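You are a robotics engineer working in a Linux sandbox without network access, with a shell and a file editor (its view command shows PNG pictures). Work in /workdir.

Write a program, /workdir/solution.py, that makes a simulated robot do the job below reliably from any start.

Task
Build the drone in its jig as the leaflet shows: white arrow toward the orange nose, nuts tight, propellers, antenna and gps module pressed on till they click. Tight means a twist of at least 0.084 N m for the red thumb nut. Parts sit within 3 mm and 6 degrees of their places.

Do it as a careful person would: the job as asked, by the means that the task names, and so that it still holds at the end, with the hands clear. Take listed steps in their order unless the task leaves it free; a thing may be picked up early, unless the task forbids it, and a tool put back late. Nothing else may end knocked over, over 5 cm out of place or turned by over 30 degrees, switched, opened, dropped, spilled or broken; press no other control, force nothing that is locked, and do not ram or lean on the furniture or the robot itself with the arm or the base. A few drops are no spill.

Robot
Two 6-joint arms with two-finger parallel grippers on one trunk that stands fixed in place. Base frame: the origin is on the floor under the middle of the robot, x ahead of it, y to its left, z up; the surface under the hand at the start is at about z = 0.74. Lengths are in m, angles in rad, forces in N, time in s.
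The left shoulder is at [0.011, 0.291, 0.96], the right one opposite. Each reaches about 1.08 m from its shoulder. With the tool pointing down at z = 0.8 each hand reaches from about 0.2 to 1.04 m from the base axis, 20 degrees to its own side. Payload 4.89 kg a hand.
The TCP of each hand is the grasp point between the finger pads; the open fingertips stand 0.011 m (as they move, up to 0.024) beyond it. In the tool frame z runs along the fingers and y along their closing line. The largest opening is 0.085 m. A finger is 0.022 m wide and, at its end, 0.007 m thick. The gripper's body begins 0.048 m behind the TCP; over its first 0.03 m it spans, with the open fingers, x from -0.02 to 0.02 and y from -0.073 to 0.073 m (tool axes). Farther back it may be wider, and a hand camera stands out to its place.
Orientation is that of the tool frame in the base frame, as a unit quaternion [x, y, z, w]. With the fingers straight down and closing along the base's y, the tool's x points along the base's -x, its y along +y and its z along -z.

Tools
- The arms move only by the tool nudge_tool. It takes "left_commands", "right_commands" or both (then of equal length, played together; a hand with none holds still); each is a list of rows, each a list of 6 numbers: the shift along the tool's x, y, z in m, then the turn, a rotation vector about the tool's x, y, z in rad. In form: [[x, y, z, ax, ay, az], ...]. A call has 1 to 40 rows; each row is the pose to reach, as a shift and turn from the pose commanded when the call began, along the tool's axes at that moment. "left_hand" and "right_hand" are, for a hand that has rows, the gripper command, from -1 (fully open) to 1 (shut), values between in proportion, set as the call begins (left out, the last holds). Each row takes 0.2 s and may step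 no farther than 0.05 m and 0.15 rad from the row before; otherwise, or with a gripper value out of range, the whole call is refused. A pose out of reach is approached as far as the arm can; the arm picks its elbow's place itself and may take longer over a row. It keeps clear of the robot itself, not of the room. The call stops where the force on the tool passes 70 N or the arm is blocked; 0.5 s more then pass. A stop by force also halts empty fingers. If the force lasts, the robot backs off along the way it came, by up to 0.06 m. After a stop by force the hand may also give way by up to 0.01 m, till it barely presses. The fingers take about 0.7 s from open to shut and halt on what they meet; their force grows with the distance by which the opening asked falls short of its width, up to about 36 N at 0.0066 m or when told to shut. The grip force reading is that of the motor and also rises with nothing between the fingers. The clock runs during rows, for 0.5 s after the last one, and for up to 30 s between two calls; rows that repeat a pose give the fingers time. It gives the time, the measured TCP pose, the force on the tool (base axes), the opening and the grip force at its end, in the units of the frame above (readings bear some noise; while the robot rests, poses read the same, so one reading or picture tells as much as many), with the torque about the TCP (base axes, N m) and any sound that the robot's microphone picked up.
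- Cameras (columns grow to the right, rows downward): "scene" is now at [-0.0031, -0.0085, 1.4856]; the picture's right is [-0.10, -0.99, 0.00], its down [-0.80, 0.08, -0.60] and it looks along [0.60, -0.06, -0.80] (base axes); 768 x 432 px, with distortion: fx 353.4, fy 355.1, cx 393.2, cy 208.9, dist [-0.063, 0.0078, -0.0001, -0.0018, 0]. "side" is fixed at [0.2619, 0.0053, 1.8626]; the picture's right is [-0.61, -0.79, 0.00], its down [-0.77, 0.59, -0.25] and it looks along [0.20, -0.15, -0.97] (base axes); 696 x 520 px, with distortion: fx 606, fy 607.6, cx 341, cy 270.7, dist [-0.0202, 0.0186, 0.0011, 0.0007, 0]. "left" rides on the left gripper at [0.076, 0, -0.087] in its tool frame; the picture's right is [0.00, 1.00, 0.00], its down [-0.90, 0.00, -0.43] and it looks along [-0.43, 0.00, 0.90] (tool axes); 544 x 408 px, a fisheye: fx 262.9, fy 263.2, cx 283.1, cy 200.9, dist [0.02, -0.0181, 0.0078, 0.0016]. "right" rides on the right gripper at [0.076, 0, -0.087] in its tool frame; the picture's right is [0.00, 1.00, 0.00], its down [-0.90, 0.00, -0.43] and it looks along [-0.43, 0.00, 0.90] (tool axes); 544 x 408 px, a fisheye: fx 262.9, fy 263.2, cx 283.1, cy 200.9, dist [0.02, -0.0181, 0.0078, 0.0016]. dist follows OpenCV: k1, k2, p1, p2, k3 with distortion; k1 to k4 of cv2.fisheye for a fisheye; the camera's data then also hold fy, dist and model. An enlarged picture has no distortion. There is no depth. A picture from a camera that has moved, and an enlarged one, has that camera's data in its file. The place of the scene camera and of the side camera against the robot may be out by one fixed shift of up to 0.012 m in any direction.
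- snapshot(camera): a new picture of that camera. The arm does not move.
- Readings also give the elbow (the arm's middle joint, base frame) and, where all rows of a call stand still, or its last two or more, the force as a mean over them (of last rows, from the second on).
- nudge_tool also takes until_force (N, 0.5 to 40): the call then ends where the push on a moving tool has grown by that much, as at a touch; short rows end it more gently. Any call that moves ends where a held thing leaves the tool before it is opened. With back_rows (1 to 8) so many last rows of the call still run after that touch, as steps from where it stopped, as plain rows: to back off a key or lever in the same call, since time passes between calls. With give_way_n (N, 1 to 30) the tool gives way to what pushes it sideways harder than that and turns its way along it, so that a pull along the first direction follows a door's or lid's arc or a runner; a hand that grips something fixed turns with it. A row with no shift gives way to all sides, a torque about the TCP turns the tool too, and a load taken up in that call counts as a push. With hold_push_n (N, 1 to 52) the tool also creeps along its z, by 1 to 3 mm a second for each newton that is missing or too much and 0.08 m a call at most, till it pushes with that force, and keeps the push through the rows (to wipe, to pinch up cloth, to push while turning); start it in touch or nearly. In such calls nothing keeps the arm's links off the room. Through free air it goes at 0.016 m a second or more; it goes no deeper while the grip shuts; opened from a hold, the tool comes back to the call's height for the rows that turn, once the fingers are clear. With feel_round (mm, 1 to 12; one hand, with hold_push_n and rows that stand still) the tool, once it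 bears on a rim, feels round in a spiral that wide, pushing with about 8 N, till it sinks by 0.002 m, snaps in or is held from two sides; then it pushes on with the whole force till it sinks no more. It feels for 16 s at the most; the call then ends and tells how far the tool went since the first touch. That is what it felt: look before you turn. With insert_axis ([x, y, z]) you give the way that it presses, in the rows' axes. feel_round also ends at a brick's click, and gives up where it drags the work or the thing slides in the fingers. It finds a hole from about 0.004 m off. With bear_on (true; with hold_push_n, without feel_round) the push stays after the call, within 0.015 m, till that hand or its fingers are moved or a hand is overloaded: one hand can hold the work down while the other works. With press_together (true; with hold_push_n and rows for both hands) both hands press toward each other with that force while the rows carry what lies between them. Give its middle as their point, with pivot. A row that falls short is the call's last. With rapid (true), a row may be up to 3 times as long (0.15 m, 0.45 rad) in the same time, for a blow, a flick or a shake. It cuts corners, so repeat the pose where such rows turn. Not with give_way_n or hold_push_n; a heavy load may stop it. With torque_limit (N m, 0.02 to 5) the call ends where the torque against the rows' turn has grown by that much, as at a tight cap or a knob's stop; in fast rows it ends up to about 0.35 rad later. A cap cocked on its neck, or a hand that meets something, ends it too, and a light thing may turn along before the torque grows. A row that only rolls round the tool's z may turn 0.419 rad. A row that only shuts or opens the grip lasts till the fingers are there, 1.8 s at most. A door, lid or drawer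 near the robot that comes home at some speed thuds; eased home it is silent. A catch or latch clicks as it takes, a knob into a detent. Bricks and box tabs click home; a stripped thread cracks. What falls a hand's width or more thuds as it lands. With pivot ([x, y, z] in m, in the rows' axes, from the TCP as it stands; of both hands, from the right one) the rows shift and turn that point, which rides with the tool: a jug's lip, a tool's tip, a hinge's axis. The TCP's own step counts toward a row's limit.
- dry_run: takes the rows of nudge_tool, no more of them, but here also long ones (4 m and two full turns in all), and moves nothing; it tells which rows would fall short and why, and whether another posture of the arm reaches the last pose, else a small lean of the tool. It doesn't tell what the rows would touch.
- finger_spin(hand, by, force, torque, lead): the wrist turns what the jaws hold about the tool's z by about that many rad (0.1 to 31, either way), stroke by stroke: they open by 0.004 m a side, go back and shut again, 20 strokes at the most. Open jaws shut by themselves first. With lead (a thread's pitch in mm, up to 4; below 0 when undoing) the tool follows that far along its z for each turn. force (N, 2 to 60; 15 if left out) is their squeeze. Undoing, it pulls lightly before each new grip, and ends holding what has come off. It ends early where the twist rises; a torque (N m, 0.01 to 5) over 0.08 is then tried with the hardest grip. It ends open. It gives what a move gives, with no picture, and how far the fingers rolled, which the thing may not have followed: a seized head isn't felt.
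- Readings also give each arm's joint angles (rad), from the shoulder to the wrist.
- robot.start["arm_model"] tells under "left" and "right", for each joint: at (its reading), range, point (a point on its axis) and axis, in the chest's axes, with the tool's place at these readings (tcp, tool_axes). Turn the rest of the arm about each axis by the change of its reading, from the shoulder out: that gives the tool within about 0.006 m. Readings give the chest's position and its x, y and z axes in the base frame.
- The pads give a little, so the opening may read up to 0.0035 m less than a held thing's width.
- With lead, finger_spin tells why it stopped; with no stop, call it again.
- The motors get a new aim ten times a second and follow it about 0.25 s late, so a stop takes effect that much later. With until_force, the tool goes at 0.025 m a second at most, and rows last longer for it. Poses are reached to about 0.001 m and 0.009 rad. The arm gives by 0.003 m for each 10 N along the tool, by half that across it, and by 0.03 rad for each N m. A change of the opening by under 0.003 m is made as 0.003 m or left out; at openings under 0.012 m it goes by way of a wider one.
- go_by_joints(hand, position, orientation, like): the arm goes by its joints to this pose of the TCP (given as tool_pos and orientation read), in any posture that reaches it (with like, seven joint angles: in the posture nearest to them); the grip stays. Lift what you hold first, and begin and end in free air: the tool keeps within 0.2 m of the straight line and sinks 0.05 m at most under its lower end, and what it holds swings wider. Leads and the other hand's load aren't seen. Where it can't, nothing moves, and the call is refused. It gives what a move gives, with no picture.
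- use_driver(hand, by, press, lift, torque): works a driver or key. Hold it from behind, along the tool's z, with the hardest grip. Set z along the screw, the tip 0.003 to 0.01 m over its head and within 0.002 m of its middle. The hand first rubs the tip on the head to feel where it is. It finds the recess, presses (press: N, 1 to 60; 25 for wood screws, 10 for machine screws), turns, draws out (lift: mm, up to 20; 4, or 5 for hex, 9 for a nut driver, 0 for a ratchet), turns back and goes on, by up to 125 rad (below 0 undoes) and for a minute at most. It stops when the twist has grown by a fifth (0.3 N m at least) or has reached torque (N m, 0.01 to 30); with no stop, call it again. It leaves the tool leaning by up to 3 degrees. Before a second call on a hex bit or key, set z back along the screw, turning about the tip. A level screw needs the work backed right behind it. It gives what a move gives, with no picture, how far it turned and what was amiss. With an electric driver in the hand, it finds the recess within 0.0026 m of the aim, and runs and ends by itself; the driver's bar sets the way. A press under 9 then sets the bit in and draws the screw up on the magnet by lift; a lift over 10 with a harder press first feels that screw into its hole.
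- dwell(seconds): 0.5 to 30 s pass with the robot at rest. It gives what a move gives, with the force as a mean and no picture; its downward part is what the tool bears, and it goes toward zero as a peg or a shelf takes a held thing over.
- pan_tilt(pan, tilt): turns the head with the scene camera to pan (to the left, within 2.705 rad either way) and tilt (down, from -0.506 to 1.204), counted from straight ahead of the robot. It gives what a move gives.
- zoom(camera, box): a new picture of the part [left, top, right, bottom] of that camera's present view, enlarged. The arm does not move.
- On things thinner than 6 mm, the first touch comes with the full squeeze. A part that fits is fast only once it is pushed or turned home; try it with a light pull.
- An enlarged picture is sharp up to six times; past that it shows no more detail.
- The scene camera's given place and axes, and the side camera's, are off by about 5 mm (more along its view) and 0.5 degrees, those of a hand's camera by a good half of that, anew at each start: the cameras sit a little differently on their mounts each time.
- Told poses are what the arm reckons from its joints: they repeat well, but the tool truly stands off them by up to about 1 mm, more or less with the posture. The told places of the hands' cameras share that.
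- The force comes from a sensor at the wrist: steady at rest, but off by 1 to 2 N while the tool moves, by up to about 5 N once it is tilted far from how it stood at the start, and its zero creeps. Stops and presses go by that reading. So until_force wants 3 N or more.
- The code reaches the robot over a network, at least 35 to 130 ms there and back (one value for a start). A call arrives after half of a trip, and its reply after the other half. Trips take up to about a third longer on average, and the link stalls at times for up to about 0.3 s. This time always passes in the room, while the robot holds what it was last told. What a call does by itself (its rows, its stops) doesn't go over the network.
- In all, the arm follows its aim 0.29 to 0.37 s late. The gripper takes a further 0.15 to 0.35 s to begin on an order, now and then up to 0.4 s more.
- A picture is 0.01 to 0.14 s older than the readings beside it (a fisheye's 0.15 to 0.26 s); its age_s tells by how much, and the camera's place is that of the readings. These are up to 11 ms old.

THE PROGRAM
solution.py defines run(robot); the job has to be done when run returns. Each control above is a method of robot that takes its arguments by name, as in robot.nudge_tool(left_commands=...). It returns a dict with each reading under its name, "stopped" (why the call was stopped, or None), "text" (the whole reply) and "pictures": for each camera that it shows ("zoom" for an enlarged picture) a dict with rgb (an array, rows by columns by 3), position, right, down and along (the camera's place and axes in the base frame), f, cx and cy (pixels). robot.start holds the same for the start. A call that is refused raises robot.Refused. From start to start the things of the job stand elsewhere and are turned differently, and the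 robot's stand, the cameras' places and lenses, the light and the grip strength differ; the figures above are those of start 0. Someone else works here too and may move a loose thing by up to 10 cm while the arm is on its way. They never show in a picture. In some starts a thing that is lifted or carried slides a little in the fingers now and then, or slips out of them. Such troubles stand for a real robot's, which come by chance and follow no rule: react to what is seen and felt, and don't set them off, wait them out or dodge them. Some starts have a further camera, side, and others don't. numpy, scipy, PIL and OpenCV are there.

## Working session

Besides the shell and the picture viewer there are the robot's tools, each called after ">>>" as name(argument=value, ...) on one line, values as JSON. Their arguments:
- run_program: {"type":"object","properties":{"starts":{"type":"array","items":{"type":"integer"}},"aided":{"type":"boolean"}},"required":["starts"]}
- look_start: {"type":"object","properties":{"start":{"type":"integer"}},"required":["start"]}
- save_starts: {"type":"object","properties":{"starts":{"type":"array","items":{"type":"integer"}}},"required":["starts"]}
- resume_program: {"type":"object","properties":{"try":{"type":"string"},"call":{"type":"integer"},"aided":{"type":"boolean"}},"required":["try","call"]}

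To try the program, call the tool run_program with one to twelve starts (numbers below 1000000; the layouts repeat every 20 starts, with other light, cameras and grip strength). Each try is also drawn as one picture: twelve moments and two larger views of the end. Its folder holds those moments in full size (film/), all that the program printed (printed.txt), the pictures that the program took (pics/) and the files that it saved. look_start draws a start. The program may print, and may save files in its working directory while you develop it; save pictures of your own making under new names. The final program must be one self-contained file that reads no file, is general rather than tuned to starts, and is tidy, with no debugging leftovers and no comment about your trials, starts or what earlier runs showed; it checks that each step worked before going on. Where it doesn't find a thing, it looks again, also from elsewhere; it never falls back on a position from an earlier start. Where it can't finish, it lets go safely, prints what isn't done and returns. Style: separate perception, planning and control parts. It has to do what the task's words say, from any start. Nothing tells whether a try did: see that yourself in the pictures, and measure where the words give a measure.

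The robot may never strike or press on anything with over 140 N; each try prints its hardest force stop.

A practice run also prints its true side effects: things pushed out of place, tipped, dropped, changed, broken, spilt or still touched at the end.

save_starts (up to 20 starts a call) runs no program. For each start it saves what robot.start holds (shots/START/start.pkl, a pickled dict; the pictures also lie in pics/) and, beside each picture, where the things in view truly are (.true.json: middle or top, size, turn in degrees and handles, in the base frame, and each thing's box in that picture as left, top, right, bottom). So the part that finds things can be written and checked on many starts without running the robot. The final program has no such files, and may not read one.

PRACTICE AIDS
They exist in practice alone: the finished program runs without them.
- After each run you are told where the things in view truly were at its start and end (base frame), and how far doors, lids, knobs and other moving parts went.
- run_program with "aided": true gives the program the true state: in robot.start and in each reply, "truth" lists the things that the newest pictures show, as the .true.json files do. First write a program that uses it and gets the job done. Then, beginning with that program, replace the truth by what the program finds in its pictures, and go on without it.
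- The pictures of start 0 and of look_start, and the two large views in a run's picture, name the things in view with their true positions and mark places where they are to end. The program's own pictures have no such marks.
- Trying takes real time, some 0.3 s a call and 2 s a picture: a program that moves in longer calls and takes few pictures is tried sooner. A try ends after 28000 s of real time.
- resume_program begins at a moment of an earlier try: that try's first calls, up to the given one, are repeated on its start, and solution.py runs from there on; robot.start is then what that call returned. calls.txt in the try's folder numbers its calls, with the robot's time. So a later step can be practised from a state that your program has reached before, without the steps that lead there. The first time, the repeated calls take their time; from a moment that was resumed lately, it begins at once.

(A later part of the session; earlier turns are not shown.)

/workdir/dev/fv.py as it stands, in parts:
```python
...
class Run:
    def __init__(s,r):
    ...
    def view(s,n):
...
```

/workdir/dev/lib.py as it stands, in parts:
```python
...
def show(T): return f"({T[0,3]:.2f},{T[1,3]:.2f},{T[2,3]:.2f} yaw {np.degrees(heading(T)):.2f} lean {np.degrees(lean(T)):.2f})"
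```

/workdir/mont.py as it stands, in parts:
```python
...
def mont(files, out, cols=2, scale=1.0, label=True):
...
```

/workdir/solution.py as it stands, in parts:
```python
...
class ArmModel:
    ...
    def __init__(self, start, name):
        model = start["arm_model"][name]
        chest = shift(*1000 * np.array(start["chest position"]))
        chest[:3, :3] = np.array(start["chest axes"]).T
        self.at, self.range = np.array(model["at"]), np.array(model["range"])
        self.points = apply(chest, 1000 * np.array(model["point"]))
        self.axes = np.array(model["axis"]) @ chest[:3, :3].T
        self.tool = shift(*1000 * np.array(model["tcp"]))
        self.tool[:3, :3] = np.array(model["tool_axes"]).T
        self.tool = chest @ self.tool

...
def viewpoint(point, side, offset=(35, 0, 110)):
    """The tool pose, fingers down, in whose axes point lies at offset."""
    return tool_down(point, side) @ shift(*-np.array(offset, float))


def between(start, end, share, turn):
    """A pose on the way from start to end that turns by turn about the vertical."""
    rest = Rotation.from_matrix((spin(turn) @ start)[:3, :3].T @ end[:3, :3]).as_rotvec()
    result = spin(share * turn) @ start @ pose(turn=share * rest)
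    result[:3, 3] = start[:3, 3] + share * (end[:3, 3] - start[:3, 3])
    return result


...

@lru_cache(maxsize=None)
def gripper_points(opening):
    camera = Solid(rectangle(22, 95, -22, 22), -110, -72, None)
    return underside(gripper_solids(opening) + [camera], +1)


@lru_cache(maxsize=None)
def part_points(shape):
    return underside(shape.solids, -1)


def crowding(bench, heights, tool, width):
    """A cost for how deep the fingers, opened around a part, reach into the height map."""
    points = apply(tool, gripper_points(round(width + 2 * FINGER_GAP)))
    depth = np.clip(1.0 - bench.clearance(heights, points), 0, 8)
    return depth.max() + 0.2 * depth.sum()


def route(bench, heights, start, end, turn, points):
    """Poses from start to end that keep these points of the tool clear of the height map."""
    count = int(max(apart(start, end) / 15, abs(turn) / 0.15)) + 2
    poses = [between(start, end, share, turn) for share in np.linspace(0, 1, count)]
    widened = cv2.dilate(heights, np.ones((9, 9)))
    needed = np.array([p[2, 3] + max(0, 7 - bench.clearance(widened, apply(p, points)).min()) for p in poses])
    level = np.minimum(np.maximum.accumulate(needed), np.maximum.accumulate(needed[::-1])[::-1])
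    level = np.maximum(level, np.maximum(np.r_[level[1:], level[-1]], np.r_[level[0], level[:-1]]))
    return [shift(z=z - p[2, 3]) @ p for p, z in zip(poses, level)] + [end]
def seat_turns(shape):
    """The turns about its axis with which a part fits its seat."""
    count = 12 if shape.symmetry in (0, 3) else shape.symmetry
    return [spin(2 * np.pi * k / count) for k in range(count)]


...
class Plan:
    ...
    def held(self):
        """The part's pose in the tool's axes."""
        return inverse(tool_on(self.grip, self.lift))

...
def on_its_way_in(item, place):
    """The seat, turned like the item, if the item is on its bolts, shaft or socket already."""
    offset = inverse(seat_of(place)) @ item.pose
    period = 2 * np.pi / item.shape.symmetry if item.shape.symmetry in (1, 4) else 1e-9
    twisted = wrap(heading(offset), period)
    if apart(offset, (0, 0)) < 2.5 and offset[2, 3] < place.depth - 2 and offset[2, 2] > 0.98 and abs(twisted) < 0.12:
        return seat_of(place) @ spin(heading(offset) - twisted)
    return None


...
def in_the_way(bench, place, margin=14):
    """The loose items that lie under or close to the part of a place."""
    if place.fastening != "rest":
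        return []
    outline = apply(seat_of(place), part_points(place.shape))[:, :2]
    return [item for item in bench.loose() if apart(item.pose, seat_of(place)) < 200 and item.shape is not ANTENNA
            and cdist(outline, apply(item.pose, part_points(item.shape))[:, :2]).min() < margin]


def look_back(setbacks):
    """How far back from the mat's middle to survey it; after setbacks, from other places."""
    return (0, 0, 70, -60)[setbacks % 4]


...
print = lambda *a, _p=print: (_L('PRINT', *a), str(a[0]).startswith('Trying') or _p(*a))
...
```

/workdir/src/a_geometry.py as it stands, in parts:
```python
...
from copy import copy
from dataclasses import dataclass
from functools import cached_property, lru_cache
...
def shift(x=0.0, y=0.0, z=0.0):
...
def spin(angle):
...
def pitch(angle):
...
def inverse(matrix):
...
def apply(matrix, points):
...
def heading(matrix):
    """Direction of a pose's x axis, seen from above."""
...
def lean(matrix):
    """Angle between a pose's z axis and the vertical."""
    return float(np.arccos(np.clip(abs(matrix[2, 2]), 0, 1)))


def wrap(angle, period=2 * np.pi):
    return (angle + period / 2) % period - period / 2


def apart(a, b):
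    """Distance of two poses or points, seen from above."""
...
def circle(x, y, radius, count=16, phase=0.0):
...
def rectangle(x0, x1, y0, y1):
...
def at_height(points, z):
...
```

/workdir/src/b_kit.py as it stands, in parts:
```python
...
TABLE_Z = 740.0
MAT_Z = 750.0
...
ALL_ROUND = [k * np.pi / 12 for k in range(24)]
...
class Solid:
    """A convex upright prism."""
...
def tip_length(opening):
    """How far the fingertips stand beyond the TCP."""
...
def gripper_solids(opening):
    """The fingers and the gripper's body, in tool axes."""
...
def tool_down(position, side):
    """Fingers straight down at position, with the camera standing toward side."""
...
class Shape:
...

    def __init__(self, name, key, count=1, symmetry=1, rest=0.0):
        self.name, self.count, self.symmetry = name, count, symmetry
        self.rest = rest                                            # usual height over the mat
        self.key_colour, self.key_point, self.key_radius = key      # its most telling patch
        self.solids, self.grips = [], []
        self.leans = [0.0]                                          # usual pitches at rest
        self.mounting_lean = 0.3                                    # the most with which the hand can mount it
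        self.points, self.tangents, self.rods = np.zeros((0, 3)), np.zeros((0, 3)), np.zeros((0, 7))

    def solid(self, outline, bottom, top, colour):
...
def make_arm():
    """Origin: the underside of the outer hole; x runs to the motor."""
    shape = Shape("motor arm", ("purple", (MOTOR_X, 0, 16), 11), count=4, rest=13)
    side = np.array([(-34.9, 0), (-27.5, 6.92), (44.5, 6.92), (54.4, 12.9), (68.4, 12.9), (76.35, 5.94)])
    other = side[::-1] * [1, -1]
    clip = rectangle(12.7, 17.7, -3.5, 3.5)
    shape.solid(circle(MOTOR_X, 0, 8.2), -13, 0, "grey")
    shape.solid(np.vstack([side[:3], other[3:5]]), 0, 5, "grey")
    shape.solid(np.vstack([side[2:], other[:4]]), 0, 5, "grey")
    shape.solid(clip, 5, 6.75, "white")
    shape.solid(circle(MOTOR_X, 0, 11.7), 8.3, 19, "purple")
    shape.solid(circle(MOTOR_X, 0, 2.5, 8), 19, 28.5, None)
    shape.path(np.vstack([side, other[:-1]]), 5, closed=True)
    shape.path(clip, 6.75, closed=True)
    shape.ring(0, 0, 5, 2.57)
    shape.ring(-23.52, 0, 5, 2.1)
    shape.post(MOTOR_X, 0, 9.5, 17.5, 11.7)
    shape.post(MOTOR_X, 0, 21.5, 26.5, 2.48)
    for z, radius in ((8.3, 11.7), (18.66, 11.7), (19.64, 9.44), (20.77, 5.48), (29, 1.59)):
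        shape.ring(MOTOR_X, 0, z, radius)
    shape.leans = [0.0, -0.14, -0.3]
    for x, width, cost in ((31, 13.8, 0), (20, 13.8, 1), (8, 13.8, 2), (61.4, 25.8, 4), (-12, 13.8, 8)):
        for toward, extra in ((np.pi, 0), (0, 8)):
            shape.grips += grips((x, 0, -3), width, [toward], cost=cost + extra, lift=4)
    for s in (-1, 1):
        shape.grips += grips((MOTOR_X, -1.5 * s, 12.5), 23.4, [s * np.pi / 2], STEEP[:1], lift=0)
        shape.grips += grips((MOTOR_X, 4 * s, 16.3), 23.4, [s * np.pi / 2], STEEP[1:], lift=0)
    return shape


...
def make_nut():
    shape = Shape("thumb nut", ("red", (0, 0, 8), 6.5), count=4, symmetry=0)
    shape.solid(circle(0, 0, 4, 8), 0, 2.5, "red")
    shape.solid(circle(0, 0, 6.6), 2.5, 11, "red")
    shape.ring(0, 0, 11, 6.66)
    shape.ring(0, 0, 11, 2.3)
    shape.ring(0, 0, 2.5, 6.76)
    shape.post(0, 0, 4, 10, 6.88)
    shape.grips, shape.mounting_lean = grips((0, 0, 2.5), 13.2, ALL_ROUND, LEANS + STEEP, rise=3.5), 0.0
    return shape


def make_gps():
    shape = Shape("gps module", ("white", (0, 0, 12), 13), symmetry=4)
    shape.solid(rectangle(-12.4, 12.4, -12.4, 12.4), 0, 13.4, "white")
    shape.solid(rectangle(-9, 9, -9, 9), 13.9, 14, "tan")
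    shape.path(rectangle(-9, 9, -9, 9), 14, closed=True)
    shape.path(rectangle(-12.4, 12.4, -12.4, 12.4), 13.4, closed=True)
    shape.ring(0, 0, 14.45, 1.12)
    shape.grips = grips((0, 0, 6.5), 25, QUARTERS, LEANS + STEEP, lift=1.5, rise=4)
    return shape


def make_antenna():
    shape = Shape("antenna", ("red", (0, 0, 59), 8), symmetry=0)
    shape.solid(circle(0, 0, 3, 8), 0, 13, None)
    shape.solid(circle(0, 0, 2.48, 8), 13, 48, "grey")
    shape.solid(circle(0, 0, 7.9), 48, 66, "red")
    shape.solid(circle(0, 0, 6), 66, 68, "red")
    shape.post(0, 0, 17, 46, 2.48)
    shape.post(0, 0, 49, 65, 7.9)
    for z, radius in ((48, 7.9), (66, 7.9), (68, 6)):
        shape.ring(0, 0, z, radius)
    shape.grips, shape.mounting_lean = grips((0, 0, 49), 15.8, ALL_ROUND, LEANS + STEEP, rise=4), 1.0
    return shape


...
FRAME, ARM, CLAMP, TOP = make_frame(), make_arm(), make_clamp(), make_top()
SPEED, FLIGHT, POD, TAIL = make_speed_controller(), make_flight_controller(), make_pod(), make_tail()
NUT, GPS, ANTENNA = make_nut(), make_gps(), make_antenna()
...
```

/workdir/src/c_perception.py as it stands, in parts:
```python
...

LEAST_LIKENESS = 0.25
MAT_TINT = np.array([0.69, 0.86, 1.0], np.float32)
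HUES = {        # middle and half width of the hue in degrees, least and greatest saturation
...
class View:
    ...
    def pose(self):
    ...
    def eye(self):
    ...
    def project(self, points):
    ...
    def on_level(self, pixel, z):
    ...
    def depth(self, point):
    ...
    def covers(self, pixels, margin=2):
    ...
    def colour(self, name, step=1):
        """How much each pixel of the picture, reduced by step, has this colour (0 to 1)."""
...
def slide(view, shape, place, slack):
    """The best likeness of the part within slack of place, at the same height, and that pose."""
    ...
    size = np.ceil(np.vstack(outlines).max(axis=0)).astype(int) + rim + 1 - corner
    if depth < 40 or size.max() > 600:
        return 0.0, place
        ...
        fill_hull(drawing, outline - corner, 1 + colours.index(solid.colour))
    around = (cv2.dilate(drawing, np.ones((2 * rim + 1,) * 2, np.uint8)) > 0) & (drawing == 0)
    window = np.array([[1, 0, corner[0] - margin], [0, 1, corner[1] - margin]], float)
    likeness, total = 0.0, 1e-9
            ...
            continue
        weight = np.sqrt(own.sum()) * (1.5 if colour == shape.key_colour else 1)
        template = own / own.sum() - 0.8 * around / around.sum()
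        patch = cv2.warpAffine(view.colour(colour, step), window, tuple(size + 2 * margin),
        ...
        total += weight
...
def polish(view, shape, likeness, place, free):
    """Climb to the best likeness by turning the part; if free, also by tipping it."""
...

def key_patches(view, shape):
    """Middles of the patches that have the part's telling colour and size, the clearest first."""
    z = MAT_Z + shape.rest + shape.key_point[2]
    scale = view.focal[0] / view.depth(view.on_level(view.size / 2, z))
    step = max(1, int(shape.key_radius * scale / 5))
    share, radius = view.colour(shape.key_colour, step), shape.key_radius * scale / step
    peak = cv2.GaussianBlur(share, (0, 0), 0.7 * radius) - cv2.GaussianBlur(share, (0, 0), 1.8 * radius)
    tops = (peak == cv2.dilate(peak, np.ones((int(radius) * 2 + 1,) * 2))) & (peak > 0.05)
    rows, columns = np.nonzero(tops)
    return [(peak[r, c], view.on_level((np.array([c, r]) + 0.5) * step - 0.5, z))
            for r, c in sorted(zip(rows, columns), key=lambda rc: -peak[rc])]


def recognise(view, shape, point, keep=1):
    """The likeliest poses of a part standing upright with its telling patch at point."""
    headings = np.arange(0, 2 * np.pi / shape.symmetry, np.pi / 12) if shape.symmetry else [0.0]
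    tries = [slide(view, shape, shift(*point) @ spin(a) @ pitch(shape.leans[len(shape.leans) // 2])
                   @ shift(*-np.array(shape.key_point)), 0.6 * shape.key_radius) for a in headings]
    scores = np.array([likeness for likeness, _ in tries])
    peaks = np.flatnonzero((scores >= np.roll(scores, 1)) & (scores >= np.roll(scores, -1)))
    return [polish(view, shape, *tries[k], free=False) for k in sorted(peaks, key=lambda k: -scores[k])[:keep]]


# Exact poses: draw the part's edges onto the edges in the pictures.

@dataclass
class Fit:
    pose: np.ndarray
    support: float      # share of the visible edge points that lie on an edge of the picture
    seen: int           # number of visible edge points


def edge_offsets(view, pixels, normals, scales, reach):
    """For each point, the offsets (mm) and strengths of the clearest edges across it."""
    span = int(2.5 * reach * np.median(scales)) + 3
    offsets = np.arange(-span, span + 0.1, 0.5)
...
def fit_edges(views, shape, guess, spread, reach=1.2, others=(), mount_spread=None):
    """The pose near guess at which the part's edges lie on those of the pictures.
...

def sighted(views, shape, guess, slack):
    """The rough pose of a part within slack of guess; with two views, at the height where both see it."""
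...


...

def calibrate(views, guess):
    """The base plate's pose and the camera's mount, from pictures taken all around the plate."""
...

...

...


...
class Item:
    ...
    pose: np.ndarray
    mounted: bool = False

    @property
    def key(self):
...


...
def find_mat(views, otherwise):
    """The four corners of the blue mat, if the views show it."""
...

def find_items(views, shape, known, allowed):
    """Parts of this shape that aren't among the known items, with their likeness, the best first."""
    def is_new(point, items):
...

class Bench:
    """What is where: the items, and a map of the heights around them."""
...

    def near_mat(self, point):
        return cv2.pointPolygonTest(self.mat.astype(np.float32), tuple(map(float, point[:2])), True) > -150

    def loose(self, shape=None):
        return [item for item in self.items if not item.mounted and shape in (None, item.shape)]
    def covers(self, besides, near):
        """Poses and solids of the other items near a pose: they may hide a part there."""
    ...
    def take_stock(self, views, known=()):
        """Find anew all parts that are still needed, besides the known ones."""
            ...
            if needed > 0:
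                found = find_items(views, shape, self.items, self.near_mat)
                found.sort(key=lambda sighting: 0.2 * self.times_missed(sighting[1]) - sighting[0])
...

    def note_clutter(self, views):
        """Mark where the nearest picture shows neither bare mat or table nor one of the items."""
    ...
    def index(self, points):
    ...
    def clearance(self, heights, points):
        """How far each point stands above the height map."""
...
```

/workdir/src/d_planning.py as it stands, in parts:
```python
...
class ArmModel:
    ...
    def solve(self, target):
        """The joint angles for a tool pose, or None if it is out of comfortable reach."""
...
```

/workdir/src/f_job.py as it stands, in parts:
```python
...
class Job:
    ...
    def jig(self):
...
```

```bash
cd /workdir; python3 - <<'E'
p='src/c_perception.py'; s=open(p).read()
def rep(a,b):
    global s
    assert s.count(a)==1,a
    s=s.replace(a,b)
rep('''    around = (cv2.dilate(drawing, np.ones((2 * rim + 1,) * 2, np.uint8)) > 0) & (drawing == 0)
''','''    unknown = drawing == 1 + (colours + [None]).index(None)
''')
rep('''        weight = np.sqrt(own.sum()) * (1.5 if colour == shape.key_colour else 1)
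''','''        around = (cv2.dilate(own.astype(np.uint8), np.ones((2 * rim + 1,) * 2)) > 0) & ~own & ~unknown
        weight = np.sqrt(own.sum()) * (1.5 if colour == shape.key_colour else 1)
''')
rep("0.8 * around / around.sum()","0.8 * around / max(around.sum(), 1)")
open(p,'w').write(s)
E
cd dev; python3 gps.py
```

```text
1 87 [(0.87, 4, 0.18, 'T'), (0.85, 10, 0.17, 'T'), (0.49, 3, 0.34, (885, 422))] []
2 86 [(0.87, 5, 0.18, 'T'), (0.52, 2, 0.34, (786, 581)), (0.52, 10, 0.18, 'T')] []
3 91 [(0.86, 4, 0.19, 'T'), (0.65, 16, 0.17, 'T'), (0.47, 3, 0.34, (784, 424))] []
4 91 [(0.8, 3, 0.25, 'T'), (0.78, 10, 0.21, 'T'), (0.5, 2, 0.34, (881, 472))] []
5 86 [(0.53, 2, 0.32, (737, 572)), (0.49, 4, 0.16, 'T'), (0.47, 13, 0.14, 'T')] []
6 91 [(0.78, 4, 0.22, 'T'), (0.76, 9, 0.21, 'T'), (0.52, 2, 0.34, (786, 470))] []
7 91 [(0.85, 5, 0.19, 'T'), (0.85, 10, 0.17, 'T'), (0.54, 2, 0.34, (889, 531))] []
8 88 [(0.8, 5, 0.21, 'T'), (0.78, 12, 0.2, 'T'), (0.52, 3, 0.34, (884, 524))] []
9 91 [(0.89, 5, 0.17, 'T'), (0.86, 10, 0.14, 'T'), (0.52, 2, 0.34, (888, 527))] []
10 86 [(0.64, 4, 0.19, 'T'), (0.53, 1, 0.34, (790, 422)), (0.47, 8, 0.14, (790, 477))] []
11 91 [(0.52, 8, 0.23, (836, 470)), (0.45, 22, 0.07, (850, 523)), (0.44, 0, 0.41, 'T')] []
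19 94 [(0.81, 7, 0.22, 'T'), (0.8, 3, 0.22, 'T'), (0.52, 2, 0.34, (736, 471))] []
```

```bash
cd /workdir/dev; python3 - <<'E'
from fv import *
ims=[]
for s,extra in ((5,(737,572)),(10,(790,422)),(11,(836,470))):
    R=Run(f'015_{s}')
    th=json.load(open(f'/workdir/shots/{s}/pics/000_scene.true.json'))['things']
    g=np.array([t['centre'] for t in th if 'gps' in t['name']][0])*1000
    vs=[R.view(n) for n in sorted(R.raw)[:4]]
    for p in (g,np.r_[extra,762]):
        v=min((v for v in vs if v.covers(v.project(p),30)[0]),key=lambda v:np.linalg.norm(v.project(p)[0]-v.size/2))
        x,y=v.project(p)[0].astype(int)
        cr=lambda a: cv2.resize(a[y-30:y+30,x-30:x+30],None,fx=3,fy=3,interpolation=cv2.INTER_NEAREST)
        ims.append(cr(v.rgb[...,::-1])); ims.append(cr((np.dstack([v.colour('white'),v.colour('white'),v.colour('tan')])*255).astype(np.uint8)))
        h,sa,va=v.cache[('hsv',1)]; print(s,h[y-2:y+2,x-2:x+2].mean().round(),sa[y-2:y+2,x-2:x+2].mean().round(2),va[y-2:y+2,x-2:x+2].mean().round(2),'around',h[y-28:y-24,x].mean().round(),sa[y-28:y-24,x].mean().round(2),va[y-28:y-24,x].mean().round(2))
mont(ims,'/tmp/a.png',4,label=False)
E
```

```text
5 30.0 0.39 1.14 around 208.0 0.22 0.82
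5 224.0 0.06 0.88 around 37.0 0.35 1.08
10 29.0 0.43 1.04 around 32.0 0.37 1.04
10 240.0 0.05 1.01 around 34.0 0.34 1.11
11 40.0 0.02 1.12 around 44.0 0.08 0.7
11 213.0 0.07 0.98 around 37.0 0.34 1.01
```

View /tmp/a.png

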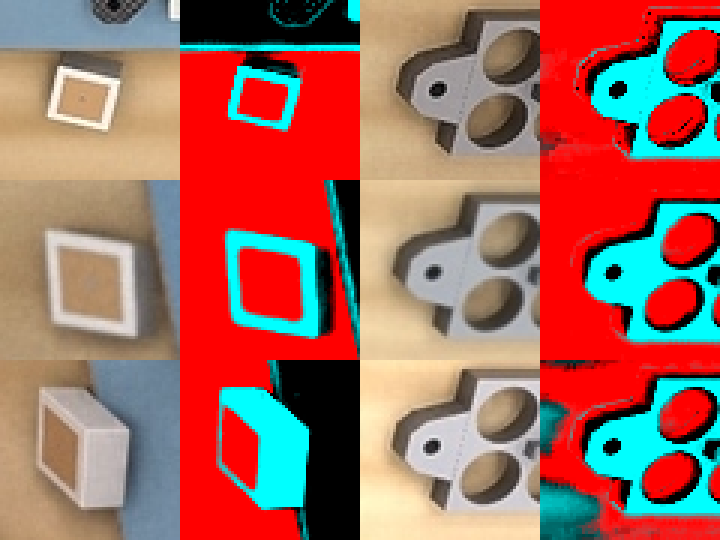

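```bash
cd /workdir; python3 - <<'E'
p='src/b_kit.py'; s=open(p).read()
def rep(a,b):
    global s
    assert s.count(a)==1,a
    s=s.replace(a,b)
rep('''    shape.solid(rectangle(-12.4, 12.4, -12.4, 12.4), 0, 13.4, "white")
''','''    shape.solid(rectangle(-12.4, 12.4, -12.4, 12.4), 0, 13, None)
    shape.solid(rectangle(-12.4, 12.4, -12.4, 12.4), 13, 13.4, "white")
''')
open(p,'w').write(s)
p='src/c_perception.py'; s=open(p).read()
rep('''LEAST_LIKENESS = 0.25
''','''LEAST_LIKENESS, GOOD_LIKENESS = 0.25, 0.6
TILTS = (0.4, 0.8, 1.2, 1.6)        # with which a part that has fallen or been knocked may lie
''')
old=s[s.index('def key_patches('):s.index('# Exact poses')]
rep(old,'''def key_patches(view, shape):
    """Middles of the patches that have the part's telling colour and size, the clearest first."""
    z = MAT_Z + shape.rest + shape.key_point[2]
    scale = view.focal[0] / view.depth(view.on_level(view.size / 2, z))
    step = max(1, int(shape.key_radius * scale / 5))
    share, radius = view.colour(shape.key_colour, step), shape.key_radius * scale / step
    peak = cv2.GaussianBlur(share, (0, 0), 0.7 * radius) - cv2.GaussianBlur(share, (0, 0), 1.8 * radius)
    tops = (peak == cv2.dilate(peak, np.ones((int(radius) * 2 + 1,) * 2))) & (peak > 0.05)
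    rows, columns = np.nonzero(tops)
    return [view.on_level((np.array([c, r]) + 0.5) * step - 0.5, z)
            for r, c in sorted(zip(rows, columns), key=lambda rc: -peak[rc])]


def upright_turns(shape):
    headings = ALL_ROUND[:24 // shape.symmetry] if shape.symmetry else [0.0]
    return [spin(angle) @ pitch(shape.leans[len(shape.leans) // 2]) for angle in headings]


def tipped_turns(shape):
    downhill = ALL_ROUND[:24 // shape.symmetry:2] if shape.symmetry else [0.0]
    return [spin(angle) @ pitch(tilt) @ spin(way) for tilt in TILTS for way in downhill for angle in ALL_ROUND]


def recognise(view, shape, point, tipped=False, keep=1):
    """The likeliest poses of a part, upright or tipped, whose telling patch lies at point."""
    tries = [slide(view, shape, shift(*point) @ turn @ shift(*-np.array(shape.key_point)), 0.7 * shape.key_radius)
             for turn in (tipped_turns(shape) if tipped else upright_turns(shape))]
    best = []
    for likeness, place in sorted(tries, key=lambda tried: -tried[0]):
        if len(best) < keep and all(angle_between(place, other) > 0.45 for _, other in best):
            best.append((likeness, place))
    return [polish(view, shape, *tried, free=tipped) for tried in best]


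''')
old=s[s.index('def sighted('):s.index('def calibrate(')]
rep(old,'''def meeting_point(views, points):
    """Where the lines of sight through these points, one for each view, come closest."""
    rays = [point - view.eye for point, view in zip(points, views)]
    across = [np.eye(3) * 1.001 - np.outer(ray, ray) / (ray @ ray) for ray in rays]
    return np.linalg.solve(sum(across), sum(a @ point for a, point in zip(across, points)))


def sighted(views, shape, guess, slack):
    """The rough pose of a part within slack of guess; with two views, at the height where both see it."""
    likeness, rough = polish(views[-1], shape, *slide(views[-1], shape, guess, slack), free=False)
    keys = [apply(slide(view, shape, rough, slack)[1], shape.key_point) for view in views]
    return likeness, shift(*meeting_point(views, keys) - apply(rough, shape.key_point)) @ rough


def best_fit(fits):
    return max(fits, key=lambda fit: fit.support, default=Fit(np.eye(4), 0.0, 0))


def locate(views, shape, guess, slack, others=()):
    """The exact pose of a loose part within slack of guess: lying as usual if that fits, else like guess."""
    likeness, rough = sighted(views, shape, guess, slack)
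    if likeness < LEAST_LIKENESS:
        return Fit(guess, 0.0, 0)
    pivot = np.array(shape.key_point)
    level = shift(*apply(rough, pivot)) @ spin(heading(rough))
    usual = best_fit(fit_edges(views, shape, level @ pitch(angle) @ shift(*-pivot),
                               (2, 3, 0.01 if shape.stubby else 0.1, 0.05), 2.0, others) for angle in shape.leans)
    if usual.support > 0.78:
        return usual
    tipped = best_fit(fit_edges(views, shape, start, (2, 3, 0.1, 0.05), 2.0, others) for start in (guess, rough))
    return tipped if tipped.support > usual.support + 0.06 else usual


def search(views, shape, near, known, others):
    """The exact pose of a part that lies in any way, and at any height, somewhere near a point in two views."""
    points = []
    for pair in itertools.product(*(new_patches(view, shape, known)[:6] for view in views)):
        point = meeting_point(views, pair)
        miss = np.linalg.norm(views[0].on_level(views[0].project(pair[0])[0], point[2]) - point)
        if miss < 0.4 * shape.key_radius and TABLE_Z - 5 < point[2] < MAT_Z + 100:
            points.append(point)
    sightings = [sighting for point in sorted(points, key=lambda point: apart(point, near))[:3]
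                 for tipped in (False, True) for sighting in recognise(views[-1], shape, point, tipped, keep=3)]
    sightings.sort(key=lambda sighting: -sighting[0])
    return best_fit(locate(views, shape, place, 6, others) for _, place in sightings[:5])


def locate_held(view, shape, guess):
    """The pose of a part in the fingers: as it was gripped if that fits, else slid between the pads."""
    turning = 0.02 if shape.symmetry in (1, 4) else 1e-4
    firm = fit_edges([view], shape, guess, (1, 0.3, 0.004 if shape.stubby else 0.04, turning), 2.0)
    if firm.support > 0.7:
        return firm
    pads = view.tool @ shift(z=18)
    slips = [pads @ shift(x, 0, z) @ pitch(angle) @ inverse(pads) @ guess
             for x in (-5, -2.5, 0, 2.5, 5) for z in (0, 3, 6) for angle in (-0.3, -0.15, 0, 0.15, 0.3)]
    slips = sorted(slips, key=lambda slip: -slide(view, shape, slip, 0)[0])[:8]
    slid = best_fit(fit_edges([view], shape, slip, (1.5, 1.5, 0.08, turning), 2.0) for slip in [guess, *slips])
    return slid if slid.support > firm.support + 0.08 else firm


''')
old=s[s.index('def find_items('):s.index('class Bench:')]
rep(old,'''def is_new(view, shape, point, known):
    """Whether a patch of the part's telling colour, seen at point, belongs to none of the known items."""
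    pixel = view.project(point)[0]
    return all(apart(view.on_level(pixel, item.key[2]), item.key) > 0.8 * max(shape.key_radius, item.shape.key_radius) + 2
               for item in known if shape.key_colour in (solid.colour for solid in item.shape.solids))


def new_patches(view, shape, known):
    return [point for point in key_patches(view, shape) if is_new(view, shape, point, known)]


def find_items(views, shape, count, known, doubt):
    """The count likeliest parts of this shape besides the known items; doubt(point) counts against a sighting."""
    def likeliest(sightings):
        found = []
        for likeness, place, view in sorted(sightings, key=lambda sighting: -sighting[0]):
            item = Item(shape, place)
            if likeness > LEAST_LIKENESS and is_new(view, shape, item.key, known + [other for _, other in found]):
                found.append((likeness, item))
        return found[:count]

    def sight(patches, tipped):
        return [(likeness - doubt(shape, point), place, view) for view, point in patches
                for likeness, place in recognise(view, shape, point, tipped)]

    patches = [(view, point) for view in views
               for point in [p for p in new_patches(view, shape, known) if doubt(shape, p) < 1][:count + 12]]
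    upright = sight(patches, tipped=False)
    clear = [item for likeness, item in likeliest(upright) if likeness > GOOD_LIKENESS]
    if len(clear) == count:
        return clear
    unclear = [patches[k] for k in np.argsort([-sighting[0] for sighting in upright])
               if is_new(patches[k][0], shape, patches[k][1], clear)]
    tipped = [(likeness - 0.1, *rest) for likeness, *rest in sight(unclear[:8], tipped=True)]
    return [item for _, item in likeliest(upright + tipped)]


''')
old=s[s.index('    def near_mat('):s.index('    def loose(')]
rep(old,'''    def doubt(self, shape, point):
        """How much it tells against a sighting that it lies far off the mat, or where a close look found nothing."""
        outside = -cv2.pointPolygonTest(self.mat.astype(np.float32), tuple(map(float, point[:2])), True)
        misses = sum(miss.shape is shape and apart(miss.key, point) < 15 for miss in self.misses)
        return 0.2 * misses + np.interp(outside, [60, 150, 160], [0, 0.15, 1])

''')
old=s[s.index('                found = find_items(views, shape, self.items, self.near_mat)'):s.index('    def note_clutter(')]
rep(old,'''                self.items += find_items(views, shape, needed, self.items, self.doubt)
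        self.note_clutter(views)

''')
rep('''    mounted: bool = False
''','''    mounted: bool = False
    moves: int = 0      # how often it has been put aside
''')
open(p,'w').write(s)
p='src/a_geometry.py'; s=open(p).read()
rep('''    return float(np.arccos(np.clip(abs(matrix[2, 2]), 0, 1)))
''','''    return float(np.arccos(np.clip(abs(matrix[2, 2]), 0, 1)))


def angle_between(a, b):
    return float(np.arccos(np.clip((np.sum(a[:3, :3] * b[:3, :3]) - 1) / 2, -1, 1)))
''')
open(p,'w').write(s)
E
cd dev; cat > stock.py <<'E'
from fv import *
import sys,lib
NM={'motor arm':ARM,'clamp':CLAMP,'speed':SPEED,'flight':FLIGHT,'pod':POD,'tail':TAIL,'top plate':TOP,'nut':NUT,'gps':GPS,'antenna':ANTENNA}
run=sys.argv[1]
for s in map(int,sys.argv[2:]):
    R=Run(f'{run}_{s}')
    th=json.load(open(f'/workdir/shots/{s%20}/pics/000_scene.true.json'))['things']
    vs=[R.view(n) for n in sorted(R.raw)[:4]]
    t0=time.time(); b=Bench(find_mat(vs,None)); b.items=find_items(vs,FRAME,1,[],b.doubt); b.items[0].mounted=True; b.take_stock(vs); out=[]
    for it in b.items:
        l=max(slide(v,it.shape,it.pose,3)[0] for v in vs if v.covers(v.project(it.key))[0])
        c=[np.array(t['centre'])*1000 for t in th for k,sh in NM.items() if k in t['name'] and sh is it.shape]
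        e=min([apart(apply(it.pose,it.shape.middle),x) for x in c],default=0)
        out.append(f"{it.shape.name[:2]}{l*100:.0f}"+(f"(l{np.degrees(lean(it.pose)):.0f})" if lean(it.pose)>0.2 else '')+(f"!!{e:.0f}" if e>14 else ''))
    print(s,len(b.items),f"{time.time()-t0:.0f}s",' '.join(out))
E
python3 stock.py 015 1 2 3 4 5 6 7 8 9 10 11 19
```

```text
1 21 4s ba77 mo69 mo67 mo63 mo63 to70 cl86 sp65 fl76 ca79 ta86 an86 th95 th95 th93 th82 gp89 pi88 pi83 ye78 ye67
2 21 23s ba79 mo67 mo66 mo61 mo60 to69 cl86 sp54 fl81 ca81 ta88 an85 th92 th92 th91 th89 gp90 pi87 pi83 ye84 ye79
3 21 12s ba75 mo67 mo67 mo61 mo60 to68 cl85 sp64 fl78 ca80 ta86 an86 th92 th84 th81 th78 gp89 pi87 pi77 ye77 ye65(l85)
4 21 28s ba78 mo71 mo70 mo63 mo70(l41) to66 cl82 sp57 fl76 ca82 ta85 an84 th93 th93 th86 th85 gp80 pi84 pi80 ye85 ye72
5 21 10s ba81 mo70 mo68 mo62 mo59 to69 cl86 sp69 fl78 ca87 ta86 an86 th95 th91 th89 th86 gp68 pi88 pi62 ye78 ye76
6 21 9s ba78 mo63 mo63 mo61 mo55 to70 cl86 sp70 fl76 ca81 ta86 an86 th95 th87 th85 th84 gp78 pi84 pi82 ye75 ye68
7 21 20s ba79 mo66 mo65 mo61 mo60 to70 cl85 sp50 fl77 ca83 ta84 an86 th90 th90 th90 th89 gp91 pi87 pi83 ye84 ye84
8 21 4s ba78 mo69 mo67 mo67 mo60 to66 cl85 sp68 fl68 ca82 ta85 an84 th95 th93 th86 th85 gp81 pi86 pi84 ye82 ye74
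9 21 9s ba79 mo69 mo68 mo63 mo59 to72 cl87 sp63 fl78 ca88 ta88 an86 th95 th91 th85 th84 gp91 pi87 pi63 ye85 ye83
10 21 4s ba78 mo69 mo68 mo62 mo61 to69 cl84 sp70 fl79 ca81 ta86 an84 th94 th91 th87 th84 gp80 pi86 pi82 ye84 ye81
11 21 7s ba75 mo69 mo67 mo67 mo64 to67 cl87 sp78 fl76 ca82 ta86 an85 th93 th87 th83 th83 gp73(l88)!!613 pi86 pi66(l28) ye67 ye61
19 21 10s ba80 mo69 mo68 mo63 mo62 to70 cl80 sp66 fl57 ca89 ta84 an86 th93 th93 th92 th91 gp81 pi86 pi84 ye80 ye75
```

```bash
cd /workdir; python3 - <<'E'
p='src/b_kit.py'; s=open(p).read()
def rep(a,b):
    global s
    assert s.count(a)==1,a
    s=s.replace(a,b)
rep('''    def __init__(self, name, key, count=1, symmetry=1, rest=0.0):
        self.name, self.count, self.symmetry = name, count, symmetry
''','''    def __init__(self, name, key, count=1, symmetry=1, rest=0.0, topples=False):
        self.name, self.count, self.symmetry = name, count, symmetry
        self.tilts = (0.4, 0.8, 1.2, 1.6)[:4 if topples else 2]     # with which it may lie after a fall
''')
rep('count=4, rest=13)','count=4, rest=13, topples=True)')
rep('count=4, symmetry=0)','count=4, symmetry=0, topples=True)')
rep('("red", (0, 0, 59), 8), symmetry=0)','("red", (0, 0, 59), 8), symmetry=0, topples=True)')
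open(p,'w').write(s)
p='src/c_perception.py'; s=open(p).read()
rep('''TILTS = (0.4, 0.8, 1.2, 1.6)        # with which a part that has fallen or been knocked may lie
''','')
rep('for tilt in TILTS for','for tilt in shape.tilts for')
rep('LEAST_LIKENESS, GOOD_LIKENESS = 0.25, 0.6','LEAST_LIKENESS, GOOD_LIKENESS = 0.25, 0.55')
open(p,'w').write(s)
E
cd dev; python3 stock.py 015 3 4 11; python3 - <<'E'
from fv import *
R=Run('015_11'); vs=[R.view(n) for n in sorted(R.raw)[:4]]; b=Bench(find_mat(vs,None))
for v in vs:
    for i,p in enumerate(key_patches(v,GPS)[:14]):
        u=recognise(v,GPS,p)[0][0]
        if (u>0.42 and b.doubt(GPS,p)<1) or apart(p,(670,-463))<25:
            l,pl=recognise(v,GPS,p,True)[0]; print(i,p.round(),round(u,2),round(l,2),show(pl),round(b.doubt(GPS,p),2))
R=Run('015_2'); v=R.view(141); 
for n in (141,208):
    v=R.view(n); p=new_patches(v,ARM,[]); print([q.round() for q in p])
    for tipped in (0,1):
        t0=time.time()
        for l,pl in recognise(v,ARM,p[0] if apart(p[0],(629,252))<apart(p[1],(629,252)) else p[1],tipped,3):
            f=locate([v],ARM,pl,6); print(n,tipped,round(l,2),show(pl),show(f.pose),round(f.support,2),f.seen,round(time.time()-t0,1))
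E
```

```text
3 21 4s ba75 mo67 mo67 mo61 mo60 to68 cl85 sp64 fl78 ca80 ta86 an86 th92 th84 th81 th78 gp89 pi87 pi77 ye77 ye68(l17)
4 21 4s ba78 mo71 mo70 mo63 mo56 to66 cl82 sp57 fl76 ca82 ta85 an84 th93 th93 th86 th85 gp80 pi84 pi80 ye85 ye72
11 21 5s ba75 mo69 mo67 mo67 mo64 to67 cl87 sp78 fl76 ca82 ta86 an85 th93 th87 th83 th83 gp58!!964 pi86 pi66(l28) ye67 ye61
12 [836. 470. 762.] 0.58 0.61 (844.96,476.53,751.04 yaw 170.38 lean 24.00) 0.0
0 [ 669. -458.  762.] 0.37 0.78 (668.03,-460.02,752.73 yaw -21.63 lean 39.44) 0.0
[array([619., 164., 779.]), array([606., 227., 779.])]
141 0 0.28 (643.33,273.52,754.49 yaw -125.79 lean 8.02) (640.40,272.09,747.71 yaw -121.77 lean 14.70) 0.19 250 0.2
141 0 0.27 (622.92,164.02,754.45 yaw 102.11 lean 8.02) (624.36,163.04,756.82 yaw 100.60 lean 18.44) 0.21 255 0.3
141 0 0.23 (641.40,182.52,754.45 yaw 132.11 lean 8.02) (641.40,182.52,754.45 yaw 132.11 lean 8.02) 0.0 0 0.3
141 1 0.72 (595.03,196.74,723.67 yaw 45.88 lean 84.23) (599.34,191.82,720.35 yaw 55.12 lean 89.17) 0.24 153 2.4
141 1 0.72 (600.11,204.37,719.37 yaw 41.64 lean 84.63) (607.59,205.80,716.91 yaw 50.43 lean 88.73) 0.26 135 2.4
141 1 0.6 (644.25,266.55,810.68 yaw -119.03 lean 88.33) (646.60,268.64,795.00 yaw -118.91 lean 80.42) 0.53 139 2.5
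[array([619., 164., 779.]), array([606., 228., 779.])]
208 0 0.29 (641.32,274.59,754.44 yaw -121.45 lean 8.02) (639.62,269.05,743.88 yaw -121.30 lean 20.47) 0.21 247 0.2
208 0 0.27 (625.81,164.89,754.44 yaw 105.00 lean 8.02) (627.10,163.88,760.80 yaw 102.81 lean 16.94) 0.21 257 0.2
208 0 0.24 (644.37,185.78,754.44 yaw 135.00 lean 8.02) (644.37,185.78,754.44 yaw 135.00 lean 8.02) 0.0 0 0.2
208 1 0.73 (598.04,199.58,721.97 yaw 47.01 lean 84.65) (602.77,194.78,719.16 yaw 57.75 lean 89.71) 0.2 133 2.4
208 1 0.69 (611.35,197.06,723.49 yaw 74.65 lean 84.15) (617.37,192.10,722.89 yaw 85.08 lean 78.22) 0.57 99 2.4
208 1 0.73 (606.36,208.61,717.71 yaw 43.28 lean 86.63) (607.37,202.35,715.19 yaw 57.42 lean 89.80) 0.23 144 2.5
```

```bash
cd /workdir; python3 - <<'E'
p='src/c_perception.py'; s=open(p).read()
def rep(a,b):
    global s
    assert s.count(a)==1,a
    s=s.replace(a,b)
old=s[s.index('def upright_turns('):s.index('# Exact poses')]
rep(old,'''@lru_cache(maxsize=None)
def attitudes(shape, tipped):
    """The ways in which a part may lie, upright or tipped, with its telling patch at the origin."""
    own = ALL_ROUND[:24 // shape.symmetry] if shape.symmetry else [0.0]
    if tipped:
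        tilted = [pitch(tilt) @ spin(angle) for tilt in shape.tilts for angle in own[::1 if tilt > 1 else 2]]
        turns = [spin(angle) @ tilt for tilt in tilted for angle in ALL_ROUND
                 if np.ptp(apply(tilt, shape.corners)[:, 2]) < np.ptp(shape.corners[:, 2]) + 40]
    else:
        turns = [spin(angle) @ pitch(shape.leans[len(shape.leans) // 2]) for angle in own]
    return [turn @ shift(*-np.array(shape.key_point)) for turn in turns]


def recognise(view, shape, point, tipped=False, keep=1):
    """The likeliest poses of a part, upright or tipped, whose telling patch lies at point."""
    places = [shift(*point) @ attitude for attitude in attitudes(shape, tipped)]
    tries = [slide(view, shape, place, 0.7 * shape.key_radius) for place in places
             if not tipped or apply(place, shape.corners)[:, 2].min() > TABLE_Z - 5]
    best = []
    for likeness, place in sorted(tries, key=lambda tried: -tried[0]):
        if len(best) < keep and all(angle_between(place, other) > 0.45 for _, other in best):
            best.append((likeness, place))
    return [polish(view, shape, *tried, free=tipped) for tried in best]


''')
open(p,'w').write(s)
E
cat > src/d_planning.py <<'E'


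# ======================================================================================
# Planning
# ======================================================================================

FINGER_GAP = 5.0        # between each pad and a part before the fingers shut
MOST_ROLL = 2.85        # of the wrist, either way
DETOUR = 12.0           # the cost of putting a part aside to take it anew


class ArmModel:
    """The links of one arm, to tell how a tool pose stretches it and rolls its wrist."""

    def __init__(self, start, name):
        model = start["arm_model"][name]
        chest = shift(*1000 * np.array(start["chest position"]))
        chest[:3, :3] = np.array(start["chest axes"]).T
        points = apply(chest, 1000 * np.array([*model["point"], model["tcp"]]))
        axes = np.array(model["axis"]) @ chest[:3, :3].T
        self.shoulder = points[0]
        self.length = np.linalg.norm(np.cross(np.diff(points[[1, 3, 4]], axis=0), axes[1]), axis=1).sum()
        self.sideways = (points[5] - points[0]) @ axes[1]
        self.wrist = abs((points[7] - points[4]) @ axes[5])
        self.hand = abs((points[7] - points[5]) @ axes[6])

    def bend(self, tool):
        """At a tool pose: the length that the arm has to spare, its wrist's roll and the wrist's height."""
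        zx, zy, zz = tool[:3, 2]
        x, y, z = tool[:3, 3] - self.hand * tool[:3, 2] - self.shoulder
        swing = np.arctan2(y, x) - np.arcsin(self.sideways / max(np.hypot(x, y), abs(self.sideways)))
        c, s = np.cos(swing), np.sin(swing)
        outward = np.array([-zz * c, -zz * s, zx * c + zy * s])
        outward /= np.linalg.norm(outward)
        wrist = np.array([x + self.sideways * s, y - self.sideways * c, z]) - self.wrist * outward
        roll = np.arctan2(outward @ tool[:3, 1], -outward @ tool[:3, 0])
        return self.length - np.linalg.norm(wrist), roll, wrist[2] + self.shoulder[2]

    def strain(self, tool):
        """A cost for working at a tool pose and a little above it; infinite if the arm can't."""
        spare, roll, height = self.bend(tool)
        if spare < 16 or abs(roll) > MOST_ROLL or height < MAT_Z + 125 or lean(tool) > 1.15:
            return np.inf
        return 60 / spare + 0.4 * abs(roll) + 4 * lean(tool) ** 2

    def within_reach(self, tool, pivot):
        """A tool pose, swung about pivot toward the shoulder as far as it takes to reach it."""
        axis = np.cross(pivot - self.shoulder, (0, 0, 1)) / apart(pivot, self.shoulder)
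        for angle in np.arange(0, 0.75, 0.05):
            swung = shift(*pivot) @ pose(turn=angle * axis) @ shift(*-pivot) @ tool
            if self.bend(swung)[0] > 16:
                break
        return swung

    def turn_between(self, start, end):
        """The turn about the vertical from start to end that keeps the wrist within its range."""
        needed = self.bend(start)[1] - self.bend(end)[1]
        return needed + wrap(heading(end) - heading(start) - needed)


def viewpoint(point, side, offset=(35, 0, 110)):
    """The tool pose, fingers down, in whose axes point lies at offset."""
    return tool_down(point, side) @ shift(*-np.array(offset, float))


def between(start, end, share, turn):
    """A pose on the way from start to end that turns by turn about the vertical."""
    rest = Rotation.from_matrix((spin(turn) @ start)[:3, :3].T @ end[:3, :3]).as_rotvec()
    result = spin(share * turn) @ start @ pose(turn=share * rest)
    result[:3, 3] = start[:3, 3] + share * (end[:3, 3] - start[:3, 3])
    return result


def face_points(solid, z, spacing=4.0):
    """Points around and in the middle of a solid's face at height z."""
    points = [solid.outline.mean(axis=0)]
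    for a, b in zip(solid.outline, np.roll(solid.outline, -1, axis=0)):
        points += list(np.linspace(a, b, int(np.linalg.norm(b - a) / spacing) + 1, endpoint=False))
    return at_height(points, z)


@lru_cache(maxsize=None)
def gripper_points(opening):
    camera, wrist = Solid(rectangle(22, 95, -22, 22), -110, -72, None), Solid(circle(0, 0, 42), -290, -118, None)
    return np.vstack([face_points(solid, solid.top) for solid in [*gripper_solids(opening), camera, wrist]])


@lru_cache(maxsize=None)
def part_points(shape):
    return np.vstack([face_points(solid, z) for solid in shape.solids for z in (solid.bottom, solid.top)])


def crowding(bench, heights, tool, opening):
    """A cost for how deep the gripper reaches into the height map."""
    depth = np.clip(1.0 - bench.clearance(heights, apply(tool, gripper_points(round(opening)))), 0, 8)
    return depth.max() + 0.2 * depth.sum()


def route(bench, heights, start, end, turn, points):
    """Poses from start to end, or to above it, that keep these points of the tool clear of the height map."""
    count = int(max(apart(start, end) / 15, abs(turn) / 0.15, angle_between(start, end) / 0.1)) + 2
    poses = [between(start, end, share, turn) for share in np.linspace(0, 1, count)]
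    widened = cv2.dilate(heights, np.ones((9, 9)))
    needed = np.array([p[2, 3] + max(0, 7 - bench.clearance(widened, apply(p, points)).min()) for p in poses])
    level = np.minimum(np.maximum.accumulate(needed), np.maximum.accumulate(needed[::-1])[::-1])
    level = np.maximum(level, np.maximum(np.r_[level[1:], level[-1]], np.r_[level[0], level[:-1]]))
    return [shift(z=z - p[2, 3]) @ p for p, z in zip(poses, level)]


@lru_cache(maxsize=None)
def seat_turns(shape):
    """The turns about its axis with which a part fits its seat."""
    count = 12 if shape.symmetry in (0, 3) else shape.symmetry
    return [spin(2 * np.pi * k / count) for k in range(count)]


def seat_of(place):
    return place.carrier.item.pose @ place.seat


@dataclass
class Plan:
    hand: "Hand"
    item: Item
    grip: Grip
    lift: float
    cost: float
    place: Place = None         # None if the item is only to be put aside
    turn: np.ndarray = None     # of the part about its axis, in its seat

    @property
    def grasp(self):
        """The tool's pose when it takes the item."""
        return shift(z=self.lift) @ self.item.pose @ self.grip.tool

    @property
    def held(self):
        """The part's pose in the tool's axes."""
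        return inverse(self.grasp) @ self.item.pose

    @property
    def seat(self):
        return seat_of(self.place) @ self.turn


def on_its_way_in(item, place):
    """The seat, turned like the item, if the item is on its bolts, shaft or socket already."""
    offset = inverse(seat_of(place)) @ item.pose
    period = 2 * np.pi / item.shape.symmetry if item.shape.symmetry in (1, 4) else 1e-9
    twisted = wrap(heading(offset), period)
    if apart(offset, (0, 0)) < 2.5 and offset[2, 3] < place.depth - 2 and offset[2, 2] > 0.98 and abs(twisted) < 0.12:
        return seat_of(place) @ spin(heading(offset) - twisted)
    return None


def ways_to_take(bench, heights, hands, item):
    """Plans, as yet without a place, for all the grips that a hand reaches; the best first."""
    plans = []
    for grip in item.shape.grips:
        for lift in np.linspace(0, grip.lift, 3):
            tool = shift(z=lift) @ item.pose @ grip.tool
            strains = [hand.arm.strain(tool) for hand in hands]
            if min(strains) == np.inf or abs(tool[2, 1]) > 0.7:
                continue
            tips = tool @ shift(z=tip_length(grip.width))
            failures = sum(apart(tips, other) < 7 and abs(tips[:3, 1] @ other[:3, 1]) > 0.9 for other in bench.failed_grips)
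            cost = grip.cost + lift / 2 + 10 * failures + crowding(bench, heights, tool, grip.width + 2 * FINGER_GAP)
            plans += [Plan(hand, item, grip, lift, cost + strain + apart(hand.pose, tool) / 250)
                      for hand, strain in zip(hands, strains) if strain < np.inf]
    return sorted(plans, key=lambda plan: plan.cost)


def plan_move(bench, hands, item, places):
    """The best way to bring an item to one of the places or else aside; None if no hand reaches it."""
    heights = bench.heights([item])
    takes = ways_to_take(bench, heights, hands, item)
    if not takes:
        return None
    best = next((take for take in takes if lean(inverse(take.held)) < 1.1), takes[0])
    best = replace(best, cost=best.cost + DETOUR + 100 * (item.moves + (item.shape is ANTENNA)))
    for take in takes[:250]:
        if take.cost >= best.cost:
            break
        if abs(take.grip.lean) > item.shape.mounting_lean:
            continue
        tool = inverse(take.held)
        for place, turn in itertools.product(places, seat_turns(item.shape)):
            put = seat_of(place) @ turn @ tool
            cost = take.cost + take.hand.arm.strain(put) - seat_of(place)[0, 3] / 20 + bench.mat[:, 0].max() / 20
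            for opening in (take.grip.width, take.grip.width + 8):
                cost += crowding(bench, heights, put, opening) if cost < best.cost else 0
            if cost < best.cost:
                best = replace(take, cost=cost, place=place, turn=turn)
    return best


def choose(bench, hands, items, places):
    """The best plan for any of the items: one that is half in already, else one for a free place."""
    plans = []
    for item in items:
        begun = [place for place in places if on_its_way_in(item, place) is not None]
        crowds = {place: len(set(in_the_way(bench, place)) - {item}) for place in begun or places}
        least = min(crowds.values(), default=0)
        plan = plan_move(bench, hands, item, [place for place in crowds if crowds[place] == least])
        if plan:
            plans.append(replace(plan, cost=plan.cost + 20 * least - 1000 * len(begun)))
    return min(plans, key=lambda plan: plan.cost, default=None)


def in_the_way(bench, place, margin=14):
    """The loose items that lie under or close to the part of a place."""
    if place.fastening != "rest":
        return []
    outline = apply(seat_of(place), part_points(place.shape))[:, :2]
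    return [item for item in bench.loose() if apart(item.pose, seat_of(place)) < 200 and item.shape is not ANTENNA
            and cdist(outline, apply(item.pose, part_points(item.shape))[:, :2]).min() < margin]


def look_back(setbacks):
    """How far back from the mat's middle to survey it; after setbacks, from other places."""
    return (0, 0, 70, -60)[setbacks % 4]


def free_spot(bench, hands, hand, jig):
    """A pose on the mat, clear of the drone and handy for both arms, for what a hand holds."""
    item, heights = hand.item, bench.heights([hand.item])
    shape, cells = item.shape, bench.cells[::6, ::6].reshape(-1, 2)
    resting = pitch(shape.leans[len(shape.leans) // 2]) @ shift(*-shape.middle)
    corners = apply(resting, shape.corners)
    radius = np.linalg.norm(corners[:, :2], axis=1).max()
    bare = (heights == MAT_Z) & (bench.inland > 15)
    room = bench.CELL * cv2.distanceTransform(bare.astype(np.uint8), cv2.DIST_L2, 3)[::6, ::6].ravel() - radius
    costs = (cdist(cells, [other.arm.shoulder[:2] for other in hands]).max(axis=1)
             + 0.5 * np.linalg.norm(cells - item.key[:2], axis=1) + 20 * np.maximum(22 - room, 0)
             + 20 * np.maximum(135 + radius - np.linalg.norm(cells - jig[:2, 3], axis=1), 0))
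    options = []
    for k, angle in itertools.product(np.argsort(costs)[:60], ALL_ROUND[::2]):
        spot = shift(*cells[k], MAT_Z - corners[:, 2].min()) @ spin(angle) @ resting
        tool = spot @ inverse(hand.held)
        options.append((costs[k] / 20 + hand.arm.strain(tool) + crowding(bench, heights, shift(z=6) @ tool, hand.opening + 8),
                        spot))
    return min(options, key=lambda option: option[0])[1]
E
sed -i 's/^from dataclasses import dataclass$/from dataclasses import dataclass, replace/' src/a_geometry.py
```

```text
(no output)
```

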